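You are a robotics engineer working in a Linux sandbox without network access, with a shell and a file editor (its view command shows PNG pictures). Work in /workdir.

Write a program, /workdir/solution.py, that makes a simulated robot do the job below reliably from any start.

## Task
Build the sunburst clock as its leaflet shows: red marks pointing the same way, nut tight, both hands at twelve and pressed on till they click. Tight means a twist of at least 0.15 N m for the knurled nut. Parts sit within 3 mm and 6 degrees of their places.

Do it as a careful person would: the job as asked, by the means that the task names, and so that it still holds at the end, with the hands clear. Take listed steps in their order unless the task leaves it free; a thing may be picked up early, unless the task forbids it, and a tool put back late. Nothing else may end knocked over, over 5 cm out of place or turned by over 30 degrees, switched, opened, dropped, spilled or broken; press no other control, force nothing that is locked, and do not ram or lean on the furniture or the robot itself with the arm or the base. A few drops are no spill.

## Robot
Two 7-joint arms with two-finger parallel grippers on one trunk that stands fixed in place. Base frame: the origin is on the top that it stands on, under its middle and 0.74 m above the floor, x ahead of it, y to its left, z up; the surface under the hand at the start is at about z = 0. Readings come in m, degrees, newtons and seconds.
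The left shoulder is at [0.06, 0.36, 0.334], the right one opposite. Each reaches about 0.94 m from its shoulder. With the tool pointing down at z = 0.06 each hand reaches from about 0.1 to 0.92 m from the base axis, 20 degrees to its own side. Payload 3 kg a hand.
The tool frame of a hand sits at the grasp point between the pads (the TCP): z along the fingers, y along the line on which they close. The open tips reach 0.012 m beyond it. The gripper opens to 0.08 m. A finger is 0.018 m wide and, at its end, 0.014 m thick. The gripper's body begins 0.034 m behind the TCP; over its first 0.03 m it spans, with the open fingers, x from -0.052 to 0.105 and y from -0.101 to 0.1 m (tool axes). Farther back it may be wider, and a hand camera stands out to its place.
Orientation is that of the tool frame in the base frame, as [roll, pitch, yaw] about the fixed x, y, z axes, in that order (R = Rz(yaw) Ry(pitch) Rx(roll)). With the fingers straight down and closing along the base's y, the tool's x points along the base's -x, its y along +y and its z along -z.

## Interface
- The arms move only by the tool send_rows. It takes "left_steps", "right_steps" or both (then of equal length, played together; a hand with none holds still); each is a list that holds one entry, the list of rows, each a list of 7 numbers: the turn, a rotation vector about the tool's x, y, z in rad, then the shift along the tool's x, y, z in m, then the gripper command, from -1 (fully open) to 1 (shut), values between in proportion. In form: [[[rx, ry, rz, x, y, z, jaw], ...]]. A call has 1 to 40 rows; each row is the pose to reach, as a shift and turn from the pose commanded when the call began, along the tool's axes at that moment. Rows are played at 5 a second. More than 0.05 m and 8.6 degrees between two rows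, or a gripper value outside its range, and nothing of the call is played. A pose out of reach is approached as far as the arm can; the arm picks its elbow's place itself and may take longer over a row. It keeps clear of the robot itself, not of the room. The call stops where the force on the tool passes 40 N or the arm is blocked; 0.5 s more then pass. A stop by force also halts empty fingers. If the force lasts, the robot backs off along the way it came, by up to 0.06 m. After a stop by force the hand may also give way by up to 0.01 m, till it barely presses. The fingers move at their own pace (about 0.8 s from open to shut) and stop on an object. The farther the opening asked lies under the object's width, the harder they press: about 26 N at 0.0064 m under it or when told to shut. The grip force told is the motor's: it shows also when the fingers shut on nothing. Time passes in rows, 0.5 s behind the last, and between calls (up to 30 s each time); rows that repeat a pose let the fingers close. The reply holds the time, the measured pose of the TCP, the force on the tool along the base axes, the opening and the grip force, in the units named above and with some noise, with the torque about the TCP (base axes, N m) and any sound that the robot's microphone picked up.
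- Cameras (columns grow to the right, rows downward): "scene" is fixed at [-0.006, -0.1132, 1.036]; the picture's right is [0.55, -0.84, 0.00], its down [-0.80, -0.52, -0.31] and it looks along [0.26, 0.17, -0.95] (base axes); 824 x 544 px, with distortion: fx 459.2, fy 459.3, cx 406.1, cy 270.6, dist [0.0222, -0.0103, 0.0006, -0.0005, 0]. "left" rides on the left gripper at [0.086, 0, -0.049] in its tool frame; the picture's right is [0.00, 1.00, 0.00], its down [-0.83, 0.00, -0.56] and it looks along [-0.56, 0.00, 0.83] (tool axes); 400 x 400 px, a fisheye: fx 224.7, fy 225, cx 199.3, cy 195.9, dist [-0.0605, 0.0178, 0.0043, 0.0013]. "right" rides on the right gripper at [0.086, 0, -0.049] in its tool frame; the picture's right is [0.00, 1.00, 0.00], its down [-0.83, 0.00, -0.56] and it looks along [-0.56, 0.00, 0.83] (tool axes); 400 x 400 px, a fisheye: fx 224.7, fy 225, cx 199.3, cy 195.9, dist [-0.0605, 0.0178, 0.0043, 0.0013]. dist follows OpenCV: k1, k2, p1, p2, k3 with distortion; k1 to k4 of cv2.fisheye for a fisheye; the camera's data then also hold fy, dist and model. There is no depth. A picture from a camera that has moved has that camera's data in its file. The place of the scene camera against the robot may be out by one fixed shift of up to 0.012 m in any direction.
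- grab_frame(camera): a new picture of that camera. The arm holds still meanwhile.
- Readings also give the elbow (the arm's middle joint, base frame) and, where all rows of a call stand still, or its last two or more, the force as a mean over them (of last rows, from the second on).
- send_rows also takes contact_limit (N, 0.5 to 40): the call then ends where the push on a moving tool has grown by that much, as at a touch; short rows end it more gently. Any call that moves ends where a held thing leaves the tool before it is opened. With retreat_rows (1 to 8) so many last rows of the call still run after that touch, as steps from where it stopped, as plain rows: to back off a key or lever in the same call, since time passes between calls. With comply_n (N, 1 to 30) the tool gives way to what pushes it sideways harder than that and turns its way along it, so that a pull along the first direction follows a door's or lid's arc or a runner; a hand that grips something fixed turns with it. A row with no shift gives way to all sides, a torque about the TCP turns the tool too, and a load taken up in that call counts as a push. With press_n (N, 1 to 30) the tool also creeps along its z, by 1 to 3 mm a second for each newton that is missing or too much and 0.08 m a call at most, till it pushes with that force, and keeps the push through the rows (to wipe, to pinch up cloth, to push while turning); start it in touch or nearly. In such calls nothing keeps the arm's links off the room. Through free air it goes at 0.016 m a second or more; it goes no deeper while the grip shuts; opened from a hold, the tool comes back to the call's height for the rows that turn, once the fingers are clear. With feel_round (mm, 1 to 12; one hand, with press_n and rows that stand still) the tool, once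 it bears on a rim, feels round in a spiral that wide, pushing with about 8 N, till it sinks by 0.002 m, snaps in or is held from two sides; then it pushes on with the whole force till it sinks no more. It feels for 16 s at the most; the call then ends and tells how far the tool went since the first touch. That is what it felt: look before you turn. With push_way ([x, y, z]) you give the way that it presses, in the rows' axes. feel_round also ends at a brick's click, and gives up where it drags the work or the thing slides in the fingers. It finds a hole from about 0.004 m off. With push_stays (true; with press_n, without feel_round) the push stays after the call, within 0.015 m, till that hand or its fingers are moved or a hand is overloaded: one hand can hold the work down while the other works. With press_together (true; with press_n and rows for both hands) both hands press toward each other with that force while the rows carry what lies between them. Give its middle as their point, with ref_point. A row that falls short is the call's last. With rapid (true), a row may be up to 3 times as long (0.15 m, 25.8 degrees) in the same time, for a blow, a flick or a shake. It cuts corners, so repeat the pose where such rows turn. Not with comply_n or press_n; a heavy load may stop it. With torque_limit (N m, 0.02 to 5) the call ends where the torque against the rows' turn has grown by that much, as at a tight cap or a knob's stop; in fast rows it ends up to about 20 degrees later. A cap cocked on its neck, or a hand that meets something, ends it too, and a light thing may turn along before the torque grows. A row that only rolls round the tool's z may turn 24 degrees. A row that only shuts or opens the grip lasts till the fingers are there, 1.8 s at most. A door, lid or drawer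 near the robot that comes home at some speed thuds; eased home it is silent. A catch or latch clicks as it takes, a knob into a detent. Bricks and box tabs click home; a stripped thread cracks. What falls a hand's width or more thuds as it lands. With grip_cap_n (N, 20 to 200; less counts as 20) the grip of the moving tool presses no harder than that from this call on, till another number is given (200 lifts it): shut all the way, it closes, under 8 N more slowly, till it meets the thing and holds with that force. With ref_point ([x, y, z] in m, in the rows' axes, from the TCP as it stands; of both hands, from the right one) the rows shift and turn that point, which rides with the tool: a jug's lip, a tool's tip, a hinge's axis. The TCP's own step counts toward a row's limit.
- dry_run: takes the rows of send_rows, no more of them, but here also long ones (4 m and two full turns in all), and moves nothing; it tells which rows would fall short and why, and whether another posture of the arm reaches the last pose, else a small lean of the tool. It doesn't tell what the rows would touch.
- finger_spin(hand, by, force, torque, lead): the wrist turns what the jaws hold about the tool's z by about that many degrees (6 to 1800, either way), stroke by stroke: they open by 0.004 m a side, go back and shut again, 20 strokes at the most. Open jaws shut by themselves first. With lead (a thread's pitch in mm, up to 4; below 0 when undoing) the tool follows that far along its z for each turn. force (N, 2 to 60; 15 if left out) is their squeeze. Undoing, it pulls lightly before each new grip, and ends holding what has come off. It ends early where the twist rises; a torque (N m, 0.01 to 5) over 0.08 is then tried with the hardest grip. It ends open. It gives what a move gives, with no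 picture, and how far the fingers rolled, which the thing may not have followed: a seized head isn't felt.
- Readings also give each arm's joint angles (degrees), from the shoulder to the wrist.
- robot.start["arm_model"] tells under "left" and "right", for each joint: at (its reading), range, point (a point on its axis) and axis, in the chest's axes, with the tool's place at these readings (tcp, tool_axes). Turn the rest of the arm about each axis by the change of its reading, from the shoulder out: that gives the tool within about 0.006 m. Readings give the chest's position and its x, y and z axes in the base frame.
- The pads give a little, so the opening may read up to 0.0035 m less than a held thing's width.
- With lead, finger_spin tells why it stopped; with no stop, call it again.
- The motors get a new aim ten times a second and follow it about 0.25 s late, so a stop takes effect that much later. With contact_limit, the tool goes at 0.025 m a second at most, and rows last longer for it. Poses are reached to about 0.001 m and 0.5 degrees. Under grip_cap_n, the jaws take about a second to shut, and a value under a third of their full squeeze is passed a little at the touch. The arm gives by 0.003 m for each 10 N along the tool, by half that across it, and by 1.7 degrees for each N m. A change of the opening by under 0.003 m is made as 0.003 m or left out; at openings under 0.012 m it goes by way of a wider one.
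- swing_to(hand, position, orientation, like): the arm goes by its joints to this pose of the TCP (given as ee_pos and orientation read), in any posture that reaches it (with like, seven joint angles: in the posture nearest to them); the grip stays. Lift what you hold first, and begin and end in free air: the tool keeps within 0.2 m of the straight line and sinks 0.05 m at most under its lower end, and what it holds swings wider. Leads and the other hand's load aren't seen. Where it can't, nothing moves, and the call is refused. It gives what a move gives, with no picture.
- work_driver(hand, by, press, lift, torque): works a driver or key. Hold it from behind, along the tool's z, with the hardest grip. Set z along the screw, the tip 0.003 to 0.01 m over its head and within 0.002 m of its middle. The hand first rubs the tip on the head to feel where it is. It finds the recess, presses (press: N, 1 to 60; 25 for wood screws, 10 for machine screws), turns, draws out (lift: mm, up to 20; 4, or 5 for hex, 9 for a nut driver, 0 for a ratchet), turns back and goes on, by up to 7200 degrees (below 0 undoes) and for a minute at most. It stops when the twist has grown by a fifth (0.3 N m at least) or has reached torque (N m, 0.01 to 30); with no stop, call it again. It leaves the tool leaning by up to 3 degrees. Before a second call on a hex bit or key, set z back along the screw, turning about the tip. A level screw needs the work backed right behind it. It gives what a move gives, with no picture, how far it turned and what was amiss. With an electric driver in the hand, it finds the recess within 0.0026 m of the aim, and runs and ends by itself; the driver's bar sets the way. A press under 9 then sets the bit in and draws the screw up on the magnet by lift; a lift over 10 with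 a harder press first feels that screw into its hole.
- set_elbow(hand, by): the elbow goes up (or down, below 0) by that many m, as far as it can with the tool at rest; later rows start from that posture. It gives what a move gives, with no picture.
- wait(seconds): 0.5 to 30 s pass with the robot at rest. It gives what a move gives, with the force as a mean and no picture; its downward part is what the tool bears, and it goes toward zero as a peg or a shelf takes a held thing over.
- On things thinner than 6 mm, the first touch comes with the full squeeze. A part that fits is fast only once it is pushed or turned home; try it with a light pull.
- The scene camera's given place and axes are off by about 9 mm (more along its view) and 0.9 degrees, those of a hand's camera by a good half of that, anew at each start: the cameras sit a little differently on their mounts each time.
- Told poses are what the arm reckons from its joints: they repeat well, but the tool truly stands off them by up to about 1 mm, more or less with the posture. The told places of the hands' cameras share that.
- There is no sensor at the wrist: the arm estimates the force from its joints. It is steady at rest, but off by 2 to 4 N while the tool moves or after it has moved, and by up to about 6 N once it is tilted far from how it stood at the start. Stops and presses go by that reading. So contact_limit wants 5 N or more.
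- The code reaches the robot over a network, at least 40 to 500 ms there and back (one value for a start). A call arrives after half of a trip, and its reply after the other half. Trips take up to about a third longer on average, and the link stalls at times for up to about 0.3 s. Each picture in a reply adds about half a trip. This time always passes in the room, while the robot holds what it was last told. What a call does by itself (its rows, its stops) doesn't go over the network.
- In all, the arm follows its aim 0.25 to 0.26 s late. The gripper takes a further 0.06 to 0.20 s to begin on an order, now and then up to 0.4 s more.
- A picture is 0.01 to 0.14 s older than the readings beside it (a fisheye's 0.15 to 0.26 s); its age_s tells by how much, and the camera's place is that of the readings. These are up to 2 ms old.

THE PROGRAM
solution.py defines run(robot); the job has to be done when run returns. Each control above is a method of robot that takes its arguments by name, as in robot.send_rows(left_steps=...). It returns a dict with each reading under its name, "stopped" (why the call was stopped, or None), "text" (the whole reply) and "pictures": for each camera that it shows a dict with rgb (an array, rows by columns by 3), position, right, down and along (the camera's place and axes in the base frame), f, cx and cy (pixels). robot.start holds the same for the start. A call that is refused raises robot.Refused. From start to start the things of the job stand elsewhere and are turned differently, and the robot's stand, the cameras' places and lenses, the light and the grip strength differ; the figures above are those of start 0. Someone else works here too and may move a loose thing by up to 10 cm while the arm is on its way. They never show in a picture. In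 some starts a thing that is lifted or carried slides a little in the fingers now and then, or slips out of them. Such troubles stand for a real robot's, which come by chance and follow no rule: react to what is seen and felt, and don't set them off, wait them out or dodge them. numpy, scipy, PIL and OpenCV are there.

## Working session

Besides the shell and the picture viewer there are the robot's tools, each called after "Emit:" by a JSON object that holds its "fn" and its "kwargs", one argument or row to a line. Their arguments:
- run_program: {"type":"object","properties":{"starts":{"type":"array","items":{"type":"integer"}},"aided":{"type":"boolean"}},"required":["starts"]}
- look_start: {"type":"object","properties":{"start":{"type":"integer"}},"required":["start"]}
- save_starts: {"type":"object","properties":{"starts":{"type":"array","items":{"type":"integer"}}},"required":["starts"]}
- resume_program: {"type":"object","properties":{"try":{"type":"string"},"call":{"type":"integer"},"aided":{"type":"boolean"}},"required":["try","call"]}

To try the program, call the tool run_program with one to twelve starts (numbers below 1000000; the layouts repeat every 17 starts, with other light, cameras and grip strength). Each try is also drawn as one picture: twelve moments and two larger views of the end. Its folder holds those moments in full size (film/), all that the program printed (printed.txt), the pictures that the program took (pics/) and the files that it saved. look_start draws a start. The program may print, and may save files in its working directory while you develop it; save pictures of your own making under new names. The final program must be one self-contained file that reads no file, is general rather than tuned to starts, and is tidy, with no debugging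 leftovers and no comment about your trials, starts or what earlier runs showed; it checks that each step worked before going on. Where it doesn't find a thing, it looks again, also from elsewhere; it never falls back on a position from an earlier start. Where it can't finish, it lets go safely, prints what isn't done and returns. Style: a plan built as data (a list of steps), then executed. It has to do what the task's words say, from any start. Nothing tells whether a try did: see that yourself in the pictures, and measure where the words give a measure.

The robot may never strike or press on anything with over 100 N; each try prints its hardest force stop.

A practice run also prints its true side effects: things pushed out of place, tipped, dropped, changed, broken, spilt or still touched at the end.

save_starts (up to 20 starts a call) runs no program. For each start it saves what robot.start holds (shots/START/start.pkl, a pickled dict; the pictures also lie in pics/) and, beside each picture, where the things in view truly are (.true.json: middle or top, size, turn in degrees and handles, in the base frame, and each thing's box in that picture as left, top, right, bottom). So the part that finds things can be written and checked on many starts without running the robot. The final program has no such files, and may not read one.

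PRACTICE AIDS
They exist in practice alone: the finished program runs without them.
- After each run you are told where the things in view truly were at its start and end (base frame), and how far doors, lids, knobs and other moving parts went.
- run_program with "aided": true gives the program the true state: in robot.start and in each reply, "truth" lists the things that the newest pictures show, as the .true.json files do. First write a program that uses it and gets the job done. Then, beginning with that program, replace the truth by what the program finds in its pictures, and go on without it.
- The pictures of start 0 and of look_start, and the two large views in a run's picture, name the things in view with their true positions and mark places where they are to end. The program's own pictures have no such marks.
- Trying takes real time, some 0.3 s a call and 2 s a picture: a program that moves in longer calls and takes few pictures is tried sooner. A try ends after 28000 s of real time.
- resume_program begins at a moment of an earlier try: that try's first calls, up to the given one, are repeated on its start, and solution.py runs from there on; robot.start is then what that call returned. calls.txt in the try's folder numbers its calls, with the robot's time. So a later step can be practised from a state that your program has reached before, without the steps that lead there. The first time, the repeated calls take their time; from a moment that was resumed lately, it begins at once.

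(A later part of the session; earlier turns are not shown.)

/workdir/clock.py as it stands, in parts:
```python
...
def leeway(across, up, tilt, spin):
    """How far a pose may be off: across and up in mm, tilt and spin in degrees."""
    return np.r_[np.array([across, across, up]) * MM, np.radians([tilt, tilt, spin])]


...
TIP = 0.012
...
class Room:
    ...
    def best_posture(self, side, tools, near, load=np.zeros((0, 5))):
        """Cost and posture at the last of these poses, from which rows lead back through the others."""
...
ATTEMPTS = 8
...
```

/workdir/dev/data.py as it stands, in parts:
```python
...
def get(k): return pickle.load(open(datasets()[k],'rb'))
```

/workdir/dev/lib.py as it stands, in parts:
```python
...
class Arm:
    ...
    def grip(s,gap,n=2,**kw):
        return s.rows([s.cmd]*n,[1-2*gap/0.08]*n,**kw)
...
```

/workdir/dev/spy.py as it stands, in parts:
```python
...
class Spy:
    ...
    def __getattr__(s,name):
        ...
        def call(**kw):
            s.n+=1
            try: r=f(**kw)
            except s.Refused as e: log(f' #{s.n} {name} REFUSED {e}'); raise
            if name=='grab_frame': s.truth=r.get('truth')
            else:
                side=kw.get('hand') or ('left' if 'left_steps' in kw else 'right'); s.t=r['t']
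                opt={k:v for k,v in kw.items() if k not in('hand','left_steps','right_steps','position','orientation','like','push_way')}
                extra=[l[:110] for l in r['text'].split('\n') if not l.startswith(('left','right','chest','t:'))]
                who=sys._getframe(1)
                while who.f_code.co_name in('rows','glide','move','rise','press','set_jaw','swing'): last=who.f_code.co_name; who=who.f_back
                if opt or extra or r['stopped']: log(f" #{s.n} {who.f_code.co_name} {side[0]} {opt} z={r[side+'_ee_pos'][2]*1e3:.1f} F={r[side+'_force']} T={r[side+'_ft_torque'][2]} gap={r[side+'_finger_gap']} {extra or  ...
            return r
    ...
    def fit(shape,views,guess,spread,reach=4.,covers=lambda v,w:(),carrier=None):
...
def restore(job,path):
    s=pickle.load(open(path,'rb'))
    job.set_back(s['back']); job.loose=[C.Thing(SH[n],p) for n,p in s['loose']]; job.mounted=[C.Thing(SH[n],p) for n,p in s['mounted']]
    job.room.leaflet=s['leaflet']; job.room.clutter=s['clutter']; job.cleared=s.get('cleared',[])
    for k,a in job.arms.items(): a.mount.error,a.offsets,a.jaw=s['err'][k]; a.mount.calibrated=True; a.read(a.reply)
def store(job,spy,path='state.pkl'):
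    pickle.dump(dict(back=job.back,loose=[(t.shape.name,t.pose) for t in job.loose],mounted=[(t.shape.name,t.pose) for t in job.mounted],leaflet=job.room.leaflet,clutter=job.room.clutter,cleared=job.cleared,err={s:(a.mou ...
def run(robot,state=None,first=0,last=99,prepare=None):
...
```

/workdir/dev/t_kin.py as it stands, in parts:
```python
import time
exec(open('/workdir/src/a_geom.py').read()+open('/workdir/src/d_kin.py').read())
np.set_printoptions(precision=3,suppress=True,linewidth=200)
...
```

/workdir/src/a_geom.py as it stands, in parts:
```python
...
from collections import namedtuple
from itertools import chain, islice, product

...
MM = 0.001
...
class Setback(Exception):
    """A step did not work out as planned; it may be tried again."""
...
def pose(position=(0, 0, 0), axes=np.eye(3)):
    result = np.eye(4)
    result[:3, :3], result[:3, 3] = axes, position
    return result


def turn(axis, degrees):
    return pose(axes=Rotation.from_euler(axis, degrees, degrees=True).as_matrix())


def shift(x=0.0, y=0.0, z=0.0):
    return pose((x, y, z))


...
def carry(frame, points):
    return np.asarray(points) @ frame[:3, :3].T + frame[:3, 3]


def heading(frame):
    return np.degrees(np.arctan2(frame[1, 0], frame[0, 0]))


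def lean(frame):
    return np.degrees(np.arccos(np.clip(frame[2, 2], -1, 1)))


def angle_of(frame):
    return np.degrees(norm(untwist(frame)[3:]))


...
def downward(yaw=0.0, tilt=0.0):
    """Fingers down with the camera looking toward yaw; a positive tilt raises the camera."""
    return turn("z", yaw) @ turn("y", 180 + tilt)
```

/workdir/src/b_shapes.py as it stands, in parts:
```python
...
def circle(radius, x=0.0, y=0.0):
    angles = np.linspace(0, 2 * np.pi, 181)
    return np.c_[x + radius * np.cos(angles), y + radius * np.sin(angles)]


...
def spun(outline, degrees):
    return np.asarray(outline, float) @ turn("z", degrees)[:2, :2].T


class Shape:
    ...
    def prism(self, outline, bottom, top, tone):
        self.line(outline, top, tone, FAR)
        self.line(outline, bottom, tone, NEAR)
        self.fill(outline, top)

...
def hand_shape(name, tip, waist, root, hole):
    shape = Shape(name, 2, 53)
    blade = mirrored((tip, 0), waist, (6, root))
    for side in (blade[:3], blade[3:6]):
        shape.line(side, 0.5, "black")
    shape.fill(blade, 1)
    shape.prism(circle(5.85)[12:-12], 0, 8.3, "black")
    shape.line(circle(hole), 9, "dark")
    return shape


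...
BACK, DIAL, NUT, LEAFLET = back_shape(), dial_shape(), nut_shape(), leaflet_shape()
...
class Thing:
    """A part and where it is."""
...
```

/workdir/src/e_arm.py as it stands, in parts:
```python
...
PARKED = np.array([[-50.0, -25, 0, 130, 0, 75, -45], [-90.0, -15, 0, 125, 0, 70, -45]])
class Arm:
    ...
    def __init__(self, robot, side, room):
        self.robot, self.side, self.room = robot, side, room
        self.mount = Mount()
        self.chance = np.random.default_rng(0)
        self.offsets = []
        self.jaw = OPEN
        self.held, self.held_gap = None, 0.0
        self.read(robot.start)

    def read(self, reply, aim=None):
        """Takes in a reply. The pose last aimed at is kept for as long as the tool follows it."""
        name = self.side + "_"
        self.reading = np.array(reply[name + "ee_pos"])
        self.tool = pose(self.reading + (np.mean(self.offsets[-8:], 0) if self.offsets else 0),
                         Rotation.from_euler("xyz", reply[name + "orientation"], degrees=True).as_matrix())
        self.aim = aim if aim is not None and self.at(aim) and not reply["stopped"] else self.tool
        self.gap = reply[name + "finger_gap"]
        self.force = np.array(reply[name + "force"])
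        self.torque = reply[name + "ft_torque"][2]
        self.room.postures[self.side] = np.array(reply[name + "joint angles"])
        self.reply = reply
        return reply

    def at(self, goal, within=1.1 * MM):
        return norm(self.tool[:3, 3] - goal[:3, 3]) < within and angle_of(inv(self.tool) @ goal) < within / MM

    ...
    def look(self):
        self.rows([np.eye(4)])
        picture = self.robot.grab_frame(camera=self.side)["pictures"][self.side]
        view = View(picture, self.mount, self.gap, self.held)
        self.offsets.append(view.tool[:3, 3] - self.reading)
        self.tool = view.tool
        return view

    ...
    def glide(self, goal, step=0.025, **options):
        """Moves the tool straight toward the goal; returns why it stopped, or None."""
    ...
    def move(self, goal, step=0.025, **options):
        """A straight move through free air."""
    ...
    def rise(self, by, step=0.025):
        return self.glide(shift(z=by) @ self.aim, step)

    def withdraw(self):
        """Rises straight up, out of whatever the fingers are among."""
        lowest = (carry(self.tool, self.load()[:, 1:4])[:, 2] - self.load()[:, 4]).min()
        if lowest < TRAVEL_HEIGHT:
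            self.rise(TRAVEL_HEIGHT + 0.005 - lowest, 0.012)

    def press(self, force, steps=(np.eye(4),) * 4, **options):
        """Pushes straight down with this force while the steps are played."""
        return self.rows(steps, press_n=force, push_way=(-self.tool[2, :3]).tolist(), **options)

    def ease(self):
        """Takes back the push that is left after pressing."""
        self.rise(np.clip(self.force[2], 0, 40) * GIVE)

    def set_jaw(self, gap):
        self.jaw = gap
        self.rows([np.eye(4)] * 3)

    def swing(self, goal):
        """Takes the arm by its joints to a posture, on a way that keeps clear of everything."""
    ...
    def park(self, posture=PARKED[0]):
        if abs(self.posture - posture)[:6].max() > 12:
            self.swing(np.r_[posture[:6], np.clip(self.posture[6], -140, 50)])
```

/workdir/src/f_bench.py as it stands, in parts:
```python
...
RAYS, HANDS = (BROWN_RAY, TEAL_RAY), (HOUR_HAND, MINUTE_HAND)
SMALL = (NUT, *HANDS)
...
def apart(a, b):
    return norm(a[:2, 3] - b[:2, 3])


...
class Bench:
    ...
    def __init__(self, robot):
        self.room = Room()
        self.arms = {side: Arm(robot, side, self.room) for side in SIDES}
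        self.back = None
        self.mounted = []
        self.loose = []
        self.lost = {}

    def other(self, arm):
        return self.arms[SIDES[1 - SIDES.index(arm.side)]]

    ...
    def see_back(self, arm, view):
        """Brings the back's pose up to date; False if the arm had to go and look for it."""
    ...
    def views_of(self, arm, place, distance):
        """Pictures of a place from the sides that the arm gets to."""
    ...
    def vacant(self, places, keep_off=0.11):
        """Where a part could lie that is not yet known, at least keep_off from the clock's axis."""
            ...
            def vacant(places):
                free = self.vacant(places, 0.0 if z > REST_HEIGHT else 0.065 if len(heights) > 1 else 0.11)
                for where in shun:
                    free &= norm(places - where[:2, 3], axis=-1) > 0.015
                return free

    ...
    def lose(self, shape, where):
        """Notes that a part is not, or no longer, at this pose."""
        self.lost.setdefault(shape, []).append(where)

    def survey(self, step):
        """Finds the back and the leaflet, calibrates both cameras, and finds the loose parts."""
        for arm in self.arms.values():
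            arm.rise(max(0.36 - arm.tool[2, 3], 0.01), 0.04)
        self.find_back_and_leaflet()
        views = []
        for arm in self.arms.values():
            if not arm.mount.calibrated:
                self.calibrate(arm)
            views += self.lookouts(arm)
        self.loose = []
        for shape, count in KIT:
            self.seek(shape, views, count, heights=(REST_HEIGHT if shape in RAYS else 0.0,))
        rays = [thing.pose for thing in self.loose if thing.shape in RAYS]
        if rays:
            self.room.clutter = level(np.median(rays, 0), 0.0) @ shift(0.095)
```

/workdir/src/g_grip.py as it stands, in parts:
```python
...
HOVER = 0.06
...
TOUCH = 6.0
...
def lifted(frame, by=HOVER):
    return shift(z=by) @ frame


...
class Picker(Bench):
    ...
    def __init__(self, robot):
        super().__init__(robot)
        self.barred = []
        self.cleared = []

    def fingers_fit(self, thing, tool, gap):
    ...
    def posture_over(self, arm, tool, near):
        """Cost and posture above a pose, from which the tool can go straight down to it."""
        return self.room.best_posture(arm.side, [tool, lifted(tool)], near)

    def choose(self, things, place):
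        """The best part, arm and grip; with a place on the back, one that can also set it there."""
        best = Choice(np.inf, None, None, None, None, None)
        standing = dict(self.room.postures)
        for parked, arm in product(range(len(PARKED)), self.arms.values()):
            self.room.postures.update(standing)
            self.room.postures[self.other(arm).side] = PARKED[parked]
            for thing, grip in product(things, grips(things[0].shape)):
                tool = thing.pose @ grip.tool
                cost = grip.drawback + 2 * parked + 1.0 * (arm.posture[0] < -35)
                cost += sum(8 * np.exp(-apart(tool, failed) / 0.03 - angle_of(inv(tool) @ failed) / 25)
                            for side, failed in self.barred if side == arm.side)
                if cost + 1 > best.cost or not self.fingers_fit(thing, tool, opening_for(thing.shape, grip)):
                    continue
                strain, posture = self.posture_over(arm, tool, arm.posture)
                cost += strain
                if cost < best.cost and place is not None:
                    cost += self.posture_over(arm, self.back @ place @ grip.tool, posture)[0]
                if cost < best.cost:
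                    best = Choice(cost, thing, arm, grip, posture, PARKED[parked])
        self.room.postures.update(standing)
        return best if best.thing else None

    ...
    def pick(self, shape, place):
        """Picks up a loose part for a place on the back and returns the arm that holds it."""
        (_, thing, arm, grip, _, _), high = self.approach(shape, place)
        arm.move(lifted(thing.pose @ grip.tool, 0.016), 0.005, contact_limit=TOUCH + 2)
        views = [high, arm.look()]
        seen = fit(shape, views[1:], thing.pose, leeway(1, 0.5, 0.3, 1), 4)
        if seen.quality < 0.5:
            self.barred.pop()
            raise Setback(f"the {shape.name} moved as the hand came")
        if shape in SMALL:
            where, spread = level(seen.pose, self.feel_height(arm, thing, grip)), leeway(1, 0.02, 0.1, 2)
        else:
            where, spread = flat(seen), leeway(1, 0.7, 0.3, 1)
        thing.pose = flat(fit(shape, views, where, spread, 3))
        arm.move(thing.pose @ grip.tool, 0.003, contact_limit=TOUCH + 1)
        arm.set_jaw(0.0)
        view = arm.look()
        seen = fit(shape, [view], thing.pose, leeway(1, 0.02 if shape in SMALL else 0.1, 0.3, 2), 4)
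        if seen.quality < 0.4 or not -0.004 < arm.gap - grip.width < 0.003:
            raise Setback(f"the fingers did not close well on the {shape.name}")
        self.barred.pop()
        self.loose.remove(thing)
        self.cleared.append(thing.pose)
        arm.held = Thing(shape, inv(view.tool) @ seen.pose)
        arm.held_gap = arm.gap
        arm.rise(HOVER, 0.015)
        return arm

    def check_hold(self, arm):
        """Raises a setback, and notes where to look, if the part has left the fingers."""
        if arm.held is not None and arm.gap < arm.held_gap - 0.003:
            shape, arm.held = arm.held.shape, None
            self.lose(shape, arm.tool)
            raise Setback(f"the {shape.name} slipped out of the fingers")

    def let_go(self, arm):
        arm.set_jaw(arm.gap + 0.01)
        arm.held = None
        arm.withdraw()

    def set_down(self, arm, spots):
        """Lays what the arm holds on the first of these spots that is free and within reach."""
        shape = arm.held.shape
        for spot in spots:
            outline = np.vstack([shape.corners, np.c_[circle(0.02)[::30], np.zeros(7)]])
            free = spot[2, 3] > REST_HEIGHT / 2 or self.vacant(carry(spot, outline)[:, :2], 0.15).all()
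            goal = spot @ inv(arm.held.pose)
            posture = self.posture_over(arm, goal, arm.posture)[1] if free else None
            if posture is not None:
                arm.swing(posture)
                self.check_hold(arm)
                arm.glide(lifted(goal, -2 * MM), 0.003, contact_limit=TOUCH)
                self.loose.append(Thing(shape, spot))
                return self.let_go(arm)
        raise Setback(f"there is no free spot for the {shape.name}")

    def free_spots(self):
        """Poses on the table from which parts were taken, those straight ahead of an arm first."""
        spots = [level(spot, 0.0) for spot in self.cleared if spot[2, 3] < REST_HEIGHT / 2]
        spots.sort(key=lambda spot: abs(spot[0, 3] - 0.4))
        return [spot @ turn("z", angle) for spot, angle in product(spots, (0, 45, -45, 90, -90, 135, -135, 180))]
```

View /workdir/dev/v.png

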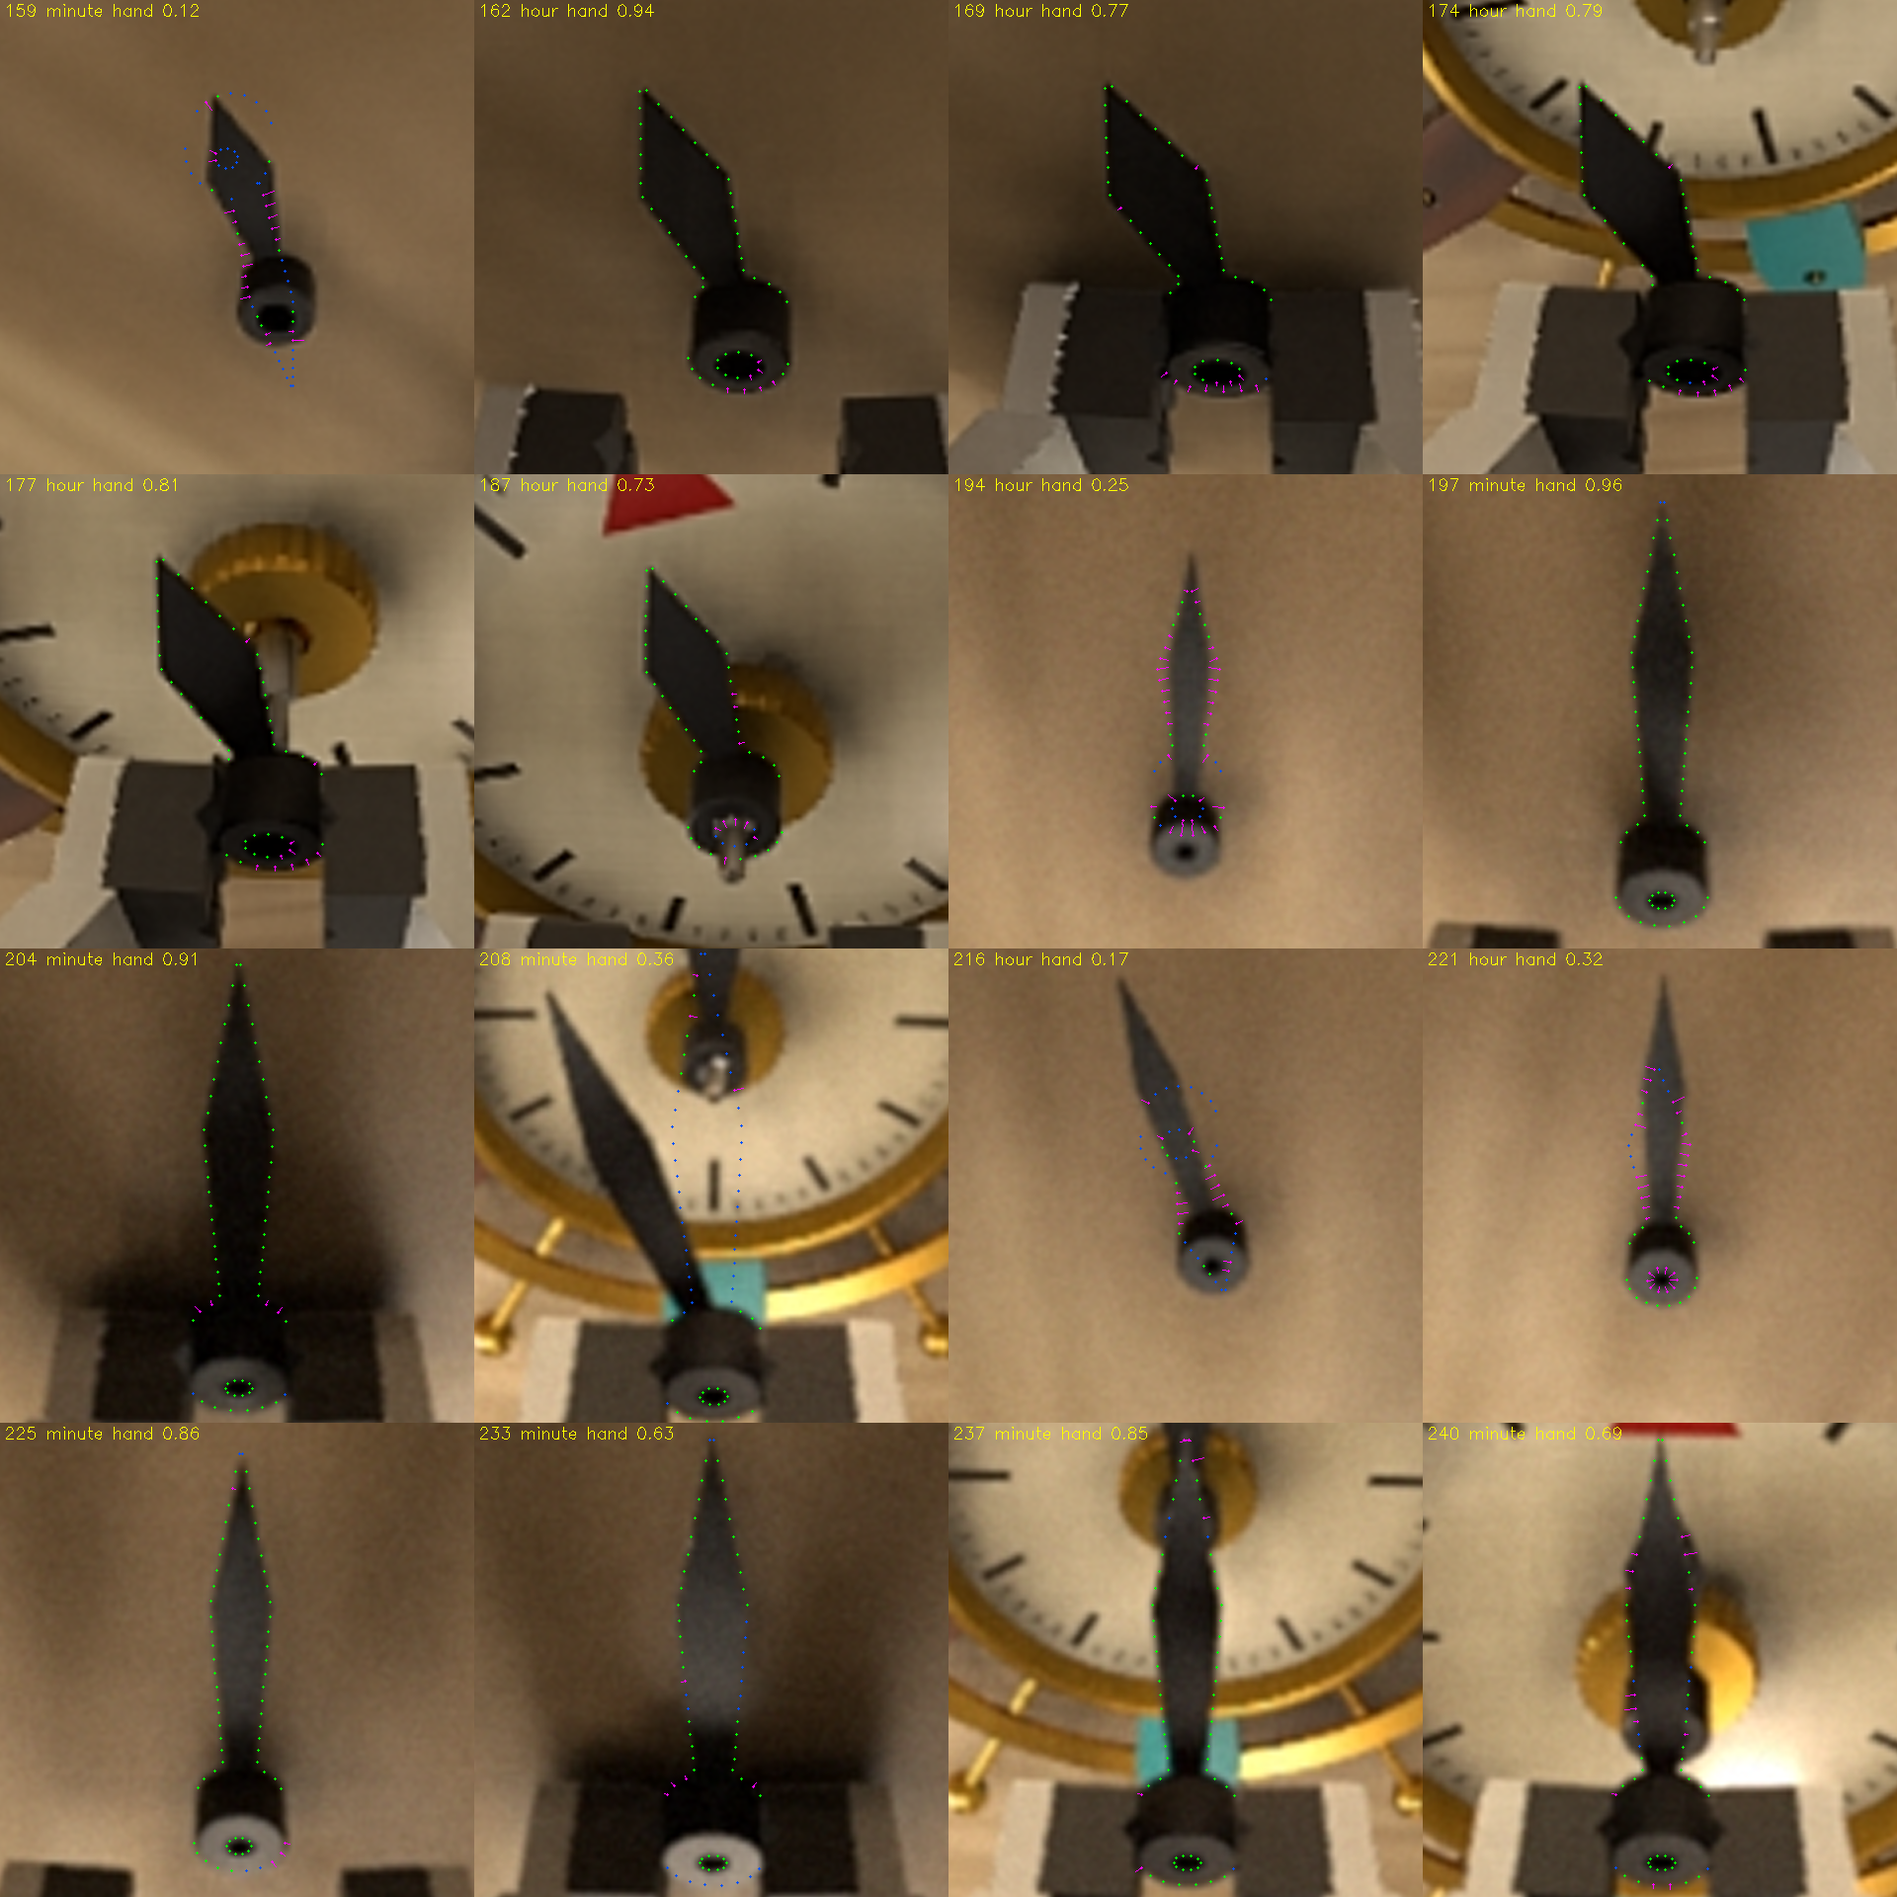

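```bash
cd /workdir; python3 - <<'EOF'
import re
def sub(path,old,new,cnt=1):
    s=open(path).read(); assert s.count(old)>=1,(path,old); open(path,'w').write(s.replace(old,new,cnt))
def between(path,a,b,new):
    s=open(path).read(); i=s.index(a); j=s.index(b,i) if b else len(s); open(path,'w').write(s[:i]+new+s[j:])
sub('src/b_shapes.py','shape.prism(circle(5.85)[12:-12], 0, 8.3, "black")','shape.prism(circle(5.9)[12:-12], 0, 8.8, "black")')
sub('src/e_arm.py','''        self.reply = reply
        return reply
''','''        self.reply = reply
        self.clicks += any(line.startswith("heard") and ("snap" in line or "click" in line)
                           for line in reply["text"].splitlines())
        return reply
''')
sub('src/e_arm.py',"        self.held, self.held_gap = None, 0.0\n","        self.held, self.held_gap = None, 0.0\n        self.clicks = 0\n")
sub('src/f_bench.py',"        self.lost = {}\n","        self.lost = {}\n        self.kit_places = []\n")
sub('src/f_bench.py',"        rays = [thing.pose for thing in self.loose if thing.shape in RAYS]\n","        self.kit_places = [thing.pose[:2, 3] for thing in self.loose if thing.shape not in RAYS]\n        rays = [thing.pose for thing in self.loose if thing.shape in RAYS]\n")
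between('src/g_grip.py','    def set_down(self',None,'''    def free_spots(self, shape):
        """Poses among the places of the kit's parts where there is room for this part and the fingers."""
        places = np.array([np.mean(three, 0) for three in combinations_with_replacement(self.kit_places, 3)])
        outline = np.vstack([shape.corners[:, :2], circle(0.025)[::30]])
        for place in sorted(places, key=lambda place: norm(place - places.mean(0))):
            for angle in range(0, 360, 45):
                if self.vacant(place + spun(outline, angle), 0.165).all():
                    yield shift(*place) @ turn("z", angle)

    def set_down(self, arm, first=()):
        """Lays what the arm holds on the first free spot that it reaches."""
        for spot in chain(first, self.free_spots(arm.held.shape)):
            goal = spot @ inv(arm.held.pose)
            posture = self.posture_over(arm, goal, arm.posture)[1]
            if posture is not None:
                arm.swing(posture)
                self.check_hold(arm)
                arm.glide(lifted(goal, -2 * MM), 0.003, contact_limit=TOUCH)
                self.loose.append(Thing(arm.held.shape, spot))
                return self.let_go(arm)
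        raise Setback(f"there is no free spot for the {arm.held.shape.name}")


''')
sub('src/g_grip.py',"        self.cleared = []\n","        self.taken_from = None\n")
sub('src/g_grip.py',"        self.cleared.append(thing.pose)\n","        self.taken_from = thing.pose\n")
sub('src/a_geom.py','from itertools import chain, islice, product','from itertools import chain, combinations_with_replacement, islice, product')
sub('dev/spy.py',"job.cleared=s.get('cleared',[])","job.kit_places=s.get('kit',[t.pose[:2,3] for t in job.loose])")
sub('dev/spy.py',"cleared=job.cleared","kit=job.kit_places")
sub('dev/spy.py',"gap={r[side+'_finger_gap']} {extra","gap={r[side+'_finger_gap']}/{r[side+'_grip_force']} {extra")
EOF
cat > src/h_job.py <<'EOF'
# ---------------------------------------------------------------- building the clock

PIN_TOP, SHAFT_TOP, DIAL_FACE, HUB_HEIGHT = 0.025, 0.056, 0.029, 0.009
NUT_OPENING, BESIDE_SHAFT = 0.036, 0.0055
NUT_GRIP_HEIGHT = DIAL_FACE + 0.0035 + TIP
STROKE = 180.0
# The clock lies loose, so it is pressed onto the table through the nut while that is turned.
HOLD_DOWN = 15.0
TIGHT = 0.24
GRIP_PRESSES, TIP_PRESSES = (16, 19, 22), (22, 26, 30, 34)
# The ways in which a part may have slid in the fingers, in the tool's frame.
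SLIDES = [np.eye(4), *(shift(x, 0, z) for x, z in product((-0.005, 0, 0.005), (-0.004, 0.004))),
          *(shift(z=0.008) @ turn(axis, angle) @ shift(z=-0.008)
            for axis, angle in product("yz", (-32, -24, -16, -8, 8, 16, 24, 32)))]


class Job(Picker):
    """The steps of the plan."""

    def see_held(self, arm, view):
        """Brings the pose of the part in the fingers up to date."""
        def fit_held(guess, spread, reach):
            return fit(shape, [view], guess, spread, reach, carrier=lambda view: view.tool)

        self.check_hold(arm)
        shape, before = arm.held.shape, arm.held.pose
        held = fit_held(before, leeway(1, 0.05, 0.5, 2) if shape in SMALL else leeway(1, 0.3, 1, 2), 4)
        if held.quality < 0.6 or apart(held.pose, before) > 1.2 * MM:
            slid = max((fit_held(slide @ before, leeway(2, 2, 3, 4), 8) for slide in SLIDES),
                       key=lambda thing: thing.quality)
            held = slid if slid.quality > held.quality + 0.08 else held
        if held.quality < 0.45:
            raise Setback(f"the {shape.name} has shifted in the fingers")
        if shape is NUT:
            held.pose = held.pose @ turn("z", -heading(inv(before) @ held.pose))
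        arm.held = view.held = held

    def see_both(self, arm):
        """Looks at the held part and at the back; False if the back has moved too far to go straight on."""
        view, before = arm.look(), self.back
        self.see_held(arm, view)
        return self.see_back(arm, view) and apart(before, self.back) < 0.012

    def goal(self, arm, place, above=0.0):
        """The tool pose that has the held part so far above its place."""
        return self.back @ lifted(place, above) @ inv(arm.held.pose)

    def offset(self, arm, place):
        """The held part's pose in the frame of its place."""
        return inv(self.back @ place) @ arm.tool @ arm.held.pose

    def carry_over(self, arm, place):
        """Brings the held part above its place, wherever the back now lies."""
        for _ in range(4):
            posture = self.posture_over(arm, self.goal(arm, place), arm.posture)[1]
            if posture is None:
                self.set_down(arm)
                raise Setback("the part has to be taken another way round")
            arm.swing(posture)
            if self.see_both(arm) and arm.at(self.goal(arm, place, HOVER), 0.012):
                return
        raise Setback("the clock back does not stay in place")

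    def lower(self, arm, place, play):
        """Lowers the held part over its pins or shaft till it is within play of its place."""
        entry = (PIN_TOP if arm.held.shape in RAYS else SHAFT_TOP) - place[2, 3]

        def stuck():
            self.check_hold(arm)
            return self.offset(arm, place)[2, 3] > play

        for spiral in (2.0, 3.0, 4.0):
            arm.move(self.goal(arm, place, entry + 0.004), 0.005, contact_limit=TOUCH + 2)
            if not self.see_both(arm):
                raise Setback("the clock back moved as the part came")
            arm.move(self.goal(arm, place, entry + 0.002))
            arm.glide(self.goal(arm, place, -MM), MM, contact_limit=TOUCH)
            for options in ({}, {"feel_round": spiral}):
                if stuck():
                    arm.press(8, [np.eye(4)] * 12, **options)
                    arm.ease()
            if not stuck():
                return
            arm.rise(entry + 0.004 - self.offset(arm, place)[2, 3], 0.003)
        raise Setback(f"the {arm.held.shape.name} does not go down to its place")

    def in_place(self, part, view):
        seen = fit(part.shape, [view], self.back @ part.pose, leeway(2, 1.5, 1.5, 2), 4)
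        off = inv(self.back @ part.pose) @ seen.pose
        return (seen.quality > 0.5 and norm(off[:2, 3]) < 0.0025 and off[2, 3] < 0.003 and lean(off) < 3.5
                and (part.shape is NUT or abs(heading(off)) < 5))

    def check_placed(self, arm):
        """Looks, from up to three sides, whether the part that was let go last is at its place."""
        part = self.mounted[-1]
        for view in chain([arm.look()], islice(self.views_of(arm, carry(self.back, part.pose[:3, 3]), 0.17), 2)):
            if self.see_back(arm, view) and self.in_place(part, view):
                return
        self.mounted.pop()
        self.lose(part.shape, self.back @ part.pose)
        raise Setback(f"the {part.shape.name} is not at its place")

    def lay(self, step):
        """Lays a ray, the dial or the nut on the back."""
        arm = self.pick(step.shape, step.place)
        self.carry_over(arm, step.place)
        self.lower(arm, step.place, 1.2 * MM if step.shape is NUT else 1.8 * MM)
        self.let_go(arm)
        self.mounted.append(Thing(step.shape, step.place))
        self.check_placed(arm)

    def on_axis(self, height, yaw):
        return shift(*carry(self.back, (0, 0, height))) @ downward(yaw)

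    def stand_on_axis(self, height, gap, stroke):
        """Brings a hand over the clock's axis, with room to go down to a height and roll there by a stroke."""
        standing, options = dict(self.room.postures), []
        for arm, yaw in product(self.arms.values(), range(-180, 180, 20)):
            self.room.postures.update({**standing, self.other(arm).side: PARKED[0]})
            start = self.on_axis(height, yaw)
            tools = [start @ turn("z", stroke), start @ turn("z", stroke / 2), start, lifted(start)]
            cost, posture = self.room.best_posture(arm.side, tools, arm.posture)
            options.append((cost + (arm.posture[0] < -35) + self.misgiving(arm, start), yaw, arm, posture))
        self.room.postures.update(standing)
        _, yaw, arm, posture = min(options, key=lambda option: option[:2])
        if posture is None:
            raise Setback("the clock is out of reach")
        self.barred.append((arm.side, self.on_axis(height, yaw)))
        self.other(arm).park()
        arm.set_jaw(gap)
        arm.swing(posture)
        before = self.back
        if not self.see_back(arm, arm.look()) or apart(before, self.back) > 0.012:
            raise Setback("the clock back moved as the hand came")
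        arm.move(self.on_axis(height + 0.016, yaw), 0.005, contact_limit=TOUCH + 2)
        return arm, yaw

    def nut_height(self, arm):
        """How high the nut's underside is over the dial's face."""
        view, before = arm.look(), self.back
        if not self.see_back(arm, view) or apart(before, self.back) > 0.004:
            raise Setback("the clock back moved under the hand")
        seen = max((fit(NUT, [view], self.back @ shift(z=DIAL_FACE + z * MM), leeway(0.2, 1.5, 0.1, 1), 3)
                    for z in (1, 4, 7)), key=lambda thing: thing.quality)
        if seen.quality < 0.45:
            raise Setback("the nut is not seen on its thread")
        height = (inv(self.back) @ seen.pose)[2, 3]
        self.mounted[-1].pose = shift(z=height)
        return height - DIAL_FACE

    def grip_nut(self, arm):
        arm.set_jaw(0.0)
        if abs(arm.gap - 0.025) > 0.003:
            raise Setback("the fingers did not close well on the nut")

    def release_nut(self, arm, yaw, back_to=None):
        """Opens, comes back to the grip's height, and rolls to an angle of the stroke if one is given."""
        arm.ease()
        arm.set_jaw(NUT_OPENING)
        start = self.on_axis(NUT_GRIP_HEIGHT, yaw)
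        rolled = (heading(inv(start) @ arm.aim) + 45) % 360 - 45
        back_to = rolled if back_to is None else back_to
        stops = [start @ turn("z", angle) for angle in np.linspace(rolled, back_to, 2 + int(abs(rolled - back_to) / 22))]
        arm.rows([inv(arm.aim) @ stop for stop in stops])
        if not arm.at(stops[-1]):
            arm.move(stops[-1])

    def wring(self, arm, yaw, idle):
        """Turns on in small steps; True once the mean twist, over its idle reading, shows the nut tight."""
        twists, force = [], HOLD_DOWN
        for _ in range(45):
            arm.press(force, [turn("z", 1), turn("z", 2.5), turn("z", 2.5)])
            twists.append(arm.torque - idle)
            if (inv(self.back) @ arm.tool)[2, 3] < NUT_GRIP_HEIGHT - 0.0025:
                # The fingers have slid down the nut, and their tips would rub on the dial.
                self.release_nut(arm, yaw)
                self.grip_nut(arm)
                twists, force = [], max(force - 1, 11)
            if len(twists) >= 5 and np.mean(twists[-5:]) >= TIGHT:
                return True
            if len(twists) >= 12 and np.mean(twists[-8:]) < 0.06:
                break
        return False

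    def tighten(self, step):
        """Runs the nut down its thread, stroke by stroke, and turns it tight."""
        arm, yaw = self.stand_on_axis(NUT_GRIP_HEIGHT, NUT_OPENING, STROKE)
        arm.move(self.on_axis(NUT_GRIP_HEIGHT, yaw), 0.002, contact_limit=TOUCH + 1)
        idle, height, seated = [arm.torque], self.mounted[-1].pose[2, 3] - DIAL_FACE, False
        for stroke in range(30):
            self.grip_nut(arm)
            if seated:
                tight, resisted = self.wring(arm, yaw, np.median(idle)), False
            else:
                rows = 10 if height > 4.5 * MM else 20
                turns = [turn("z", STROKE * (row + 1) / rows) for row in range(rows)]
                tight, resisted = False, bool(arm.press(HOLD_DOWN, turns, torque_limit=0.22))
                idle += [] if resisted else [arm.torque]
            self.release_nut(arm, yaw, 0.0)
            if seated or resisted or stroke % 4 == 3:
                height = self.nut_height(arm)
                if tight and height < 2 * MM:
                    return arm.withdraw()
                arm.move(self.on_axis(NUT_GRIP_HEIGHT, yaw))
            seated = resisted and height < 2 * MM
        raise Setback("the nut does not get tight")

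    def press_home(self, arm, forces, clicks):
        """Presses harder and harder till a further click is heard."""
        for force in forces:
            if arm.clicks == clicks:
                arm.press(force, [np.eye(4)] * 6)
        height = (inv(self.back) @ arm.tool)[2, 3]
        arm.ease()
        return height

    def push_with_tips(self, place):
        """Pushes a hub home with the fingertips, close beside the shaft, and returns the arm."""
        home = place[2, 3] + HUB_HEIGHT + TIP
        arm, yaw = self.stand_on_axis(home, BESIDE_SHAFT, 0.0)
        clicks = arm.clicks
        arm.glide(self.on_axis(home - MM, yaw), MM, contact_limit=TOUCH)
        height = self.press_home(arm, TIP_PRESSES, clicks)
        if arm.clicks == clicks and abs(height - home) > 0.7 * MM:
            raise Setback("it did not click")
        arm.withdraw()
        return arm

    def press_on(self, step):
        """Sets a hand on its shaft, pointing at twelve, and presses it till it clicks."""
        clicked = False
        if self.mounted[-1].shape is not step.shape:
            arm = self.pick(step.shape, step.place)
            self.carry_over(arm, step.place)
            clicks = arm.clicks
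            self.lower(arm, step.place, 2.5 * MM)
            if arm.clicks == clicks and self.see_both(arm):
                hub = arm.aim @ arm.held.pose
                arm.glide(hub @ turn("z", -heading(self.offset(arm, step.place))) @ inv(arm.held.pose))
            self.press_home(arm, GRIP_PRESSES, clicks)
            clicked = arm.clicks > clicks
            self.let_go(arm)
            self.mounted.append(Thing(step.shape, step.place))
        self.check_placed(arm if clicked else self.push_with_tips(step.place))

    def stand_clear(self, step):
        for arm in self.arms.values():
            arm.withdraw()
            arm.park()

    def recover(self):
        """After a setback: puts down what is held and brings the hands up, empty."""
        for arm in self.arms.values():
            try:
                self.check_hold(arm)
                if arm.held is None and arm.jaw == 0:
                    arm.ease()
                    arm.set_jaw(arm.gap + 0.006)
                arm.withdraw()
                if arm.held is not None:
                    in_the_way = arm.held.shape in RAYS or apart(self.taken_from, self.back) < 0.17
                    self.set_down(arm, [] if in_the_way else [self.taken_from])
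            except Setback as setback:
                print(f"While recovering: {setback}")

    def carry_out(self, step):
        """Tries a step till it has worked; False if it does not."""
        self.barred = []
        for _ in range(ATTEMPTS):
            try:
                step.action(self, step)
                return True
            except Setback as setback:
                print(f"{step.name}: {setback}")
                self.recover()
        return False


EOF
python3 - <<'EOF'
def sub(path,old,new,cnt=1):
    s=open(path).read(); assert s.count(old)>=1,(path,old); open(path,'w').write(s.replace(old,new,cnt))
sub('/workdir/src/g_grip.py','''                cost = grip.drawback + 2 * parked + 1.0 * (arm.posture[0] < -35)
                cost += sum(8 * np.exp(-apart(tool, failed) / 0.03 - angle_of(inv(tool) @ failed) / 25)
                            for side, failed in self.barred if side == arm.side)
''','''                cost = grip.drawback + 2 * parked + (arm.posture[0] < -35) + self.misgiving(arm, tool)
''')
sub('/workdir/src/g_grip.py','''    def choose(self''','''    def misgiving(self, arm, tool):
        """A cost for poses near those at which this step has already failed."""
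        return sum(8 * np.exp(-apart(tool, failed) / 0.03 - angle_of(inv(tool) @ failed) / 30)
                   for side, failed in self.barred if side == arm.side)

    def choose(self''')
EOF
dev/build.sh; python3 -c "import clock"; cat dev/data.py | head -30; ls shots | tr '\n' ' '
```

```text
import pickle,glob,re
def datasets():
    out={}
    for f in glob.glob('/workdir/runs/*/data.pkl'):
        out[int(re.search(r'start(\d+)',f)[1])]=f
    return dict(sorted(out.items()))
def get(k): return pickle.load(open(datasets()[k],'rb'))
0 1 10 11 12 13 14 15 16 2 3 4 5 6 7 8 9 
```

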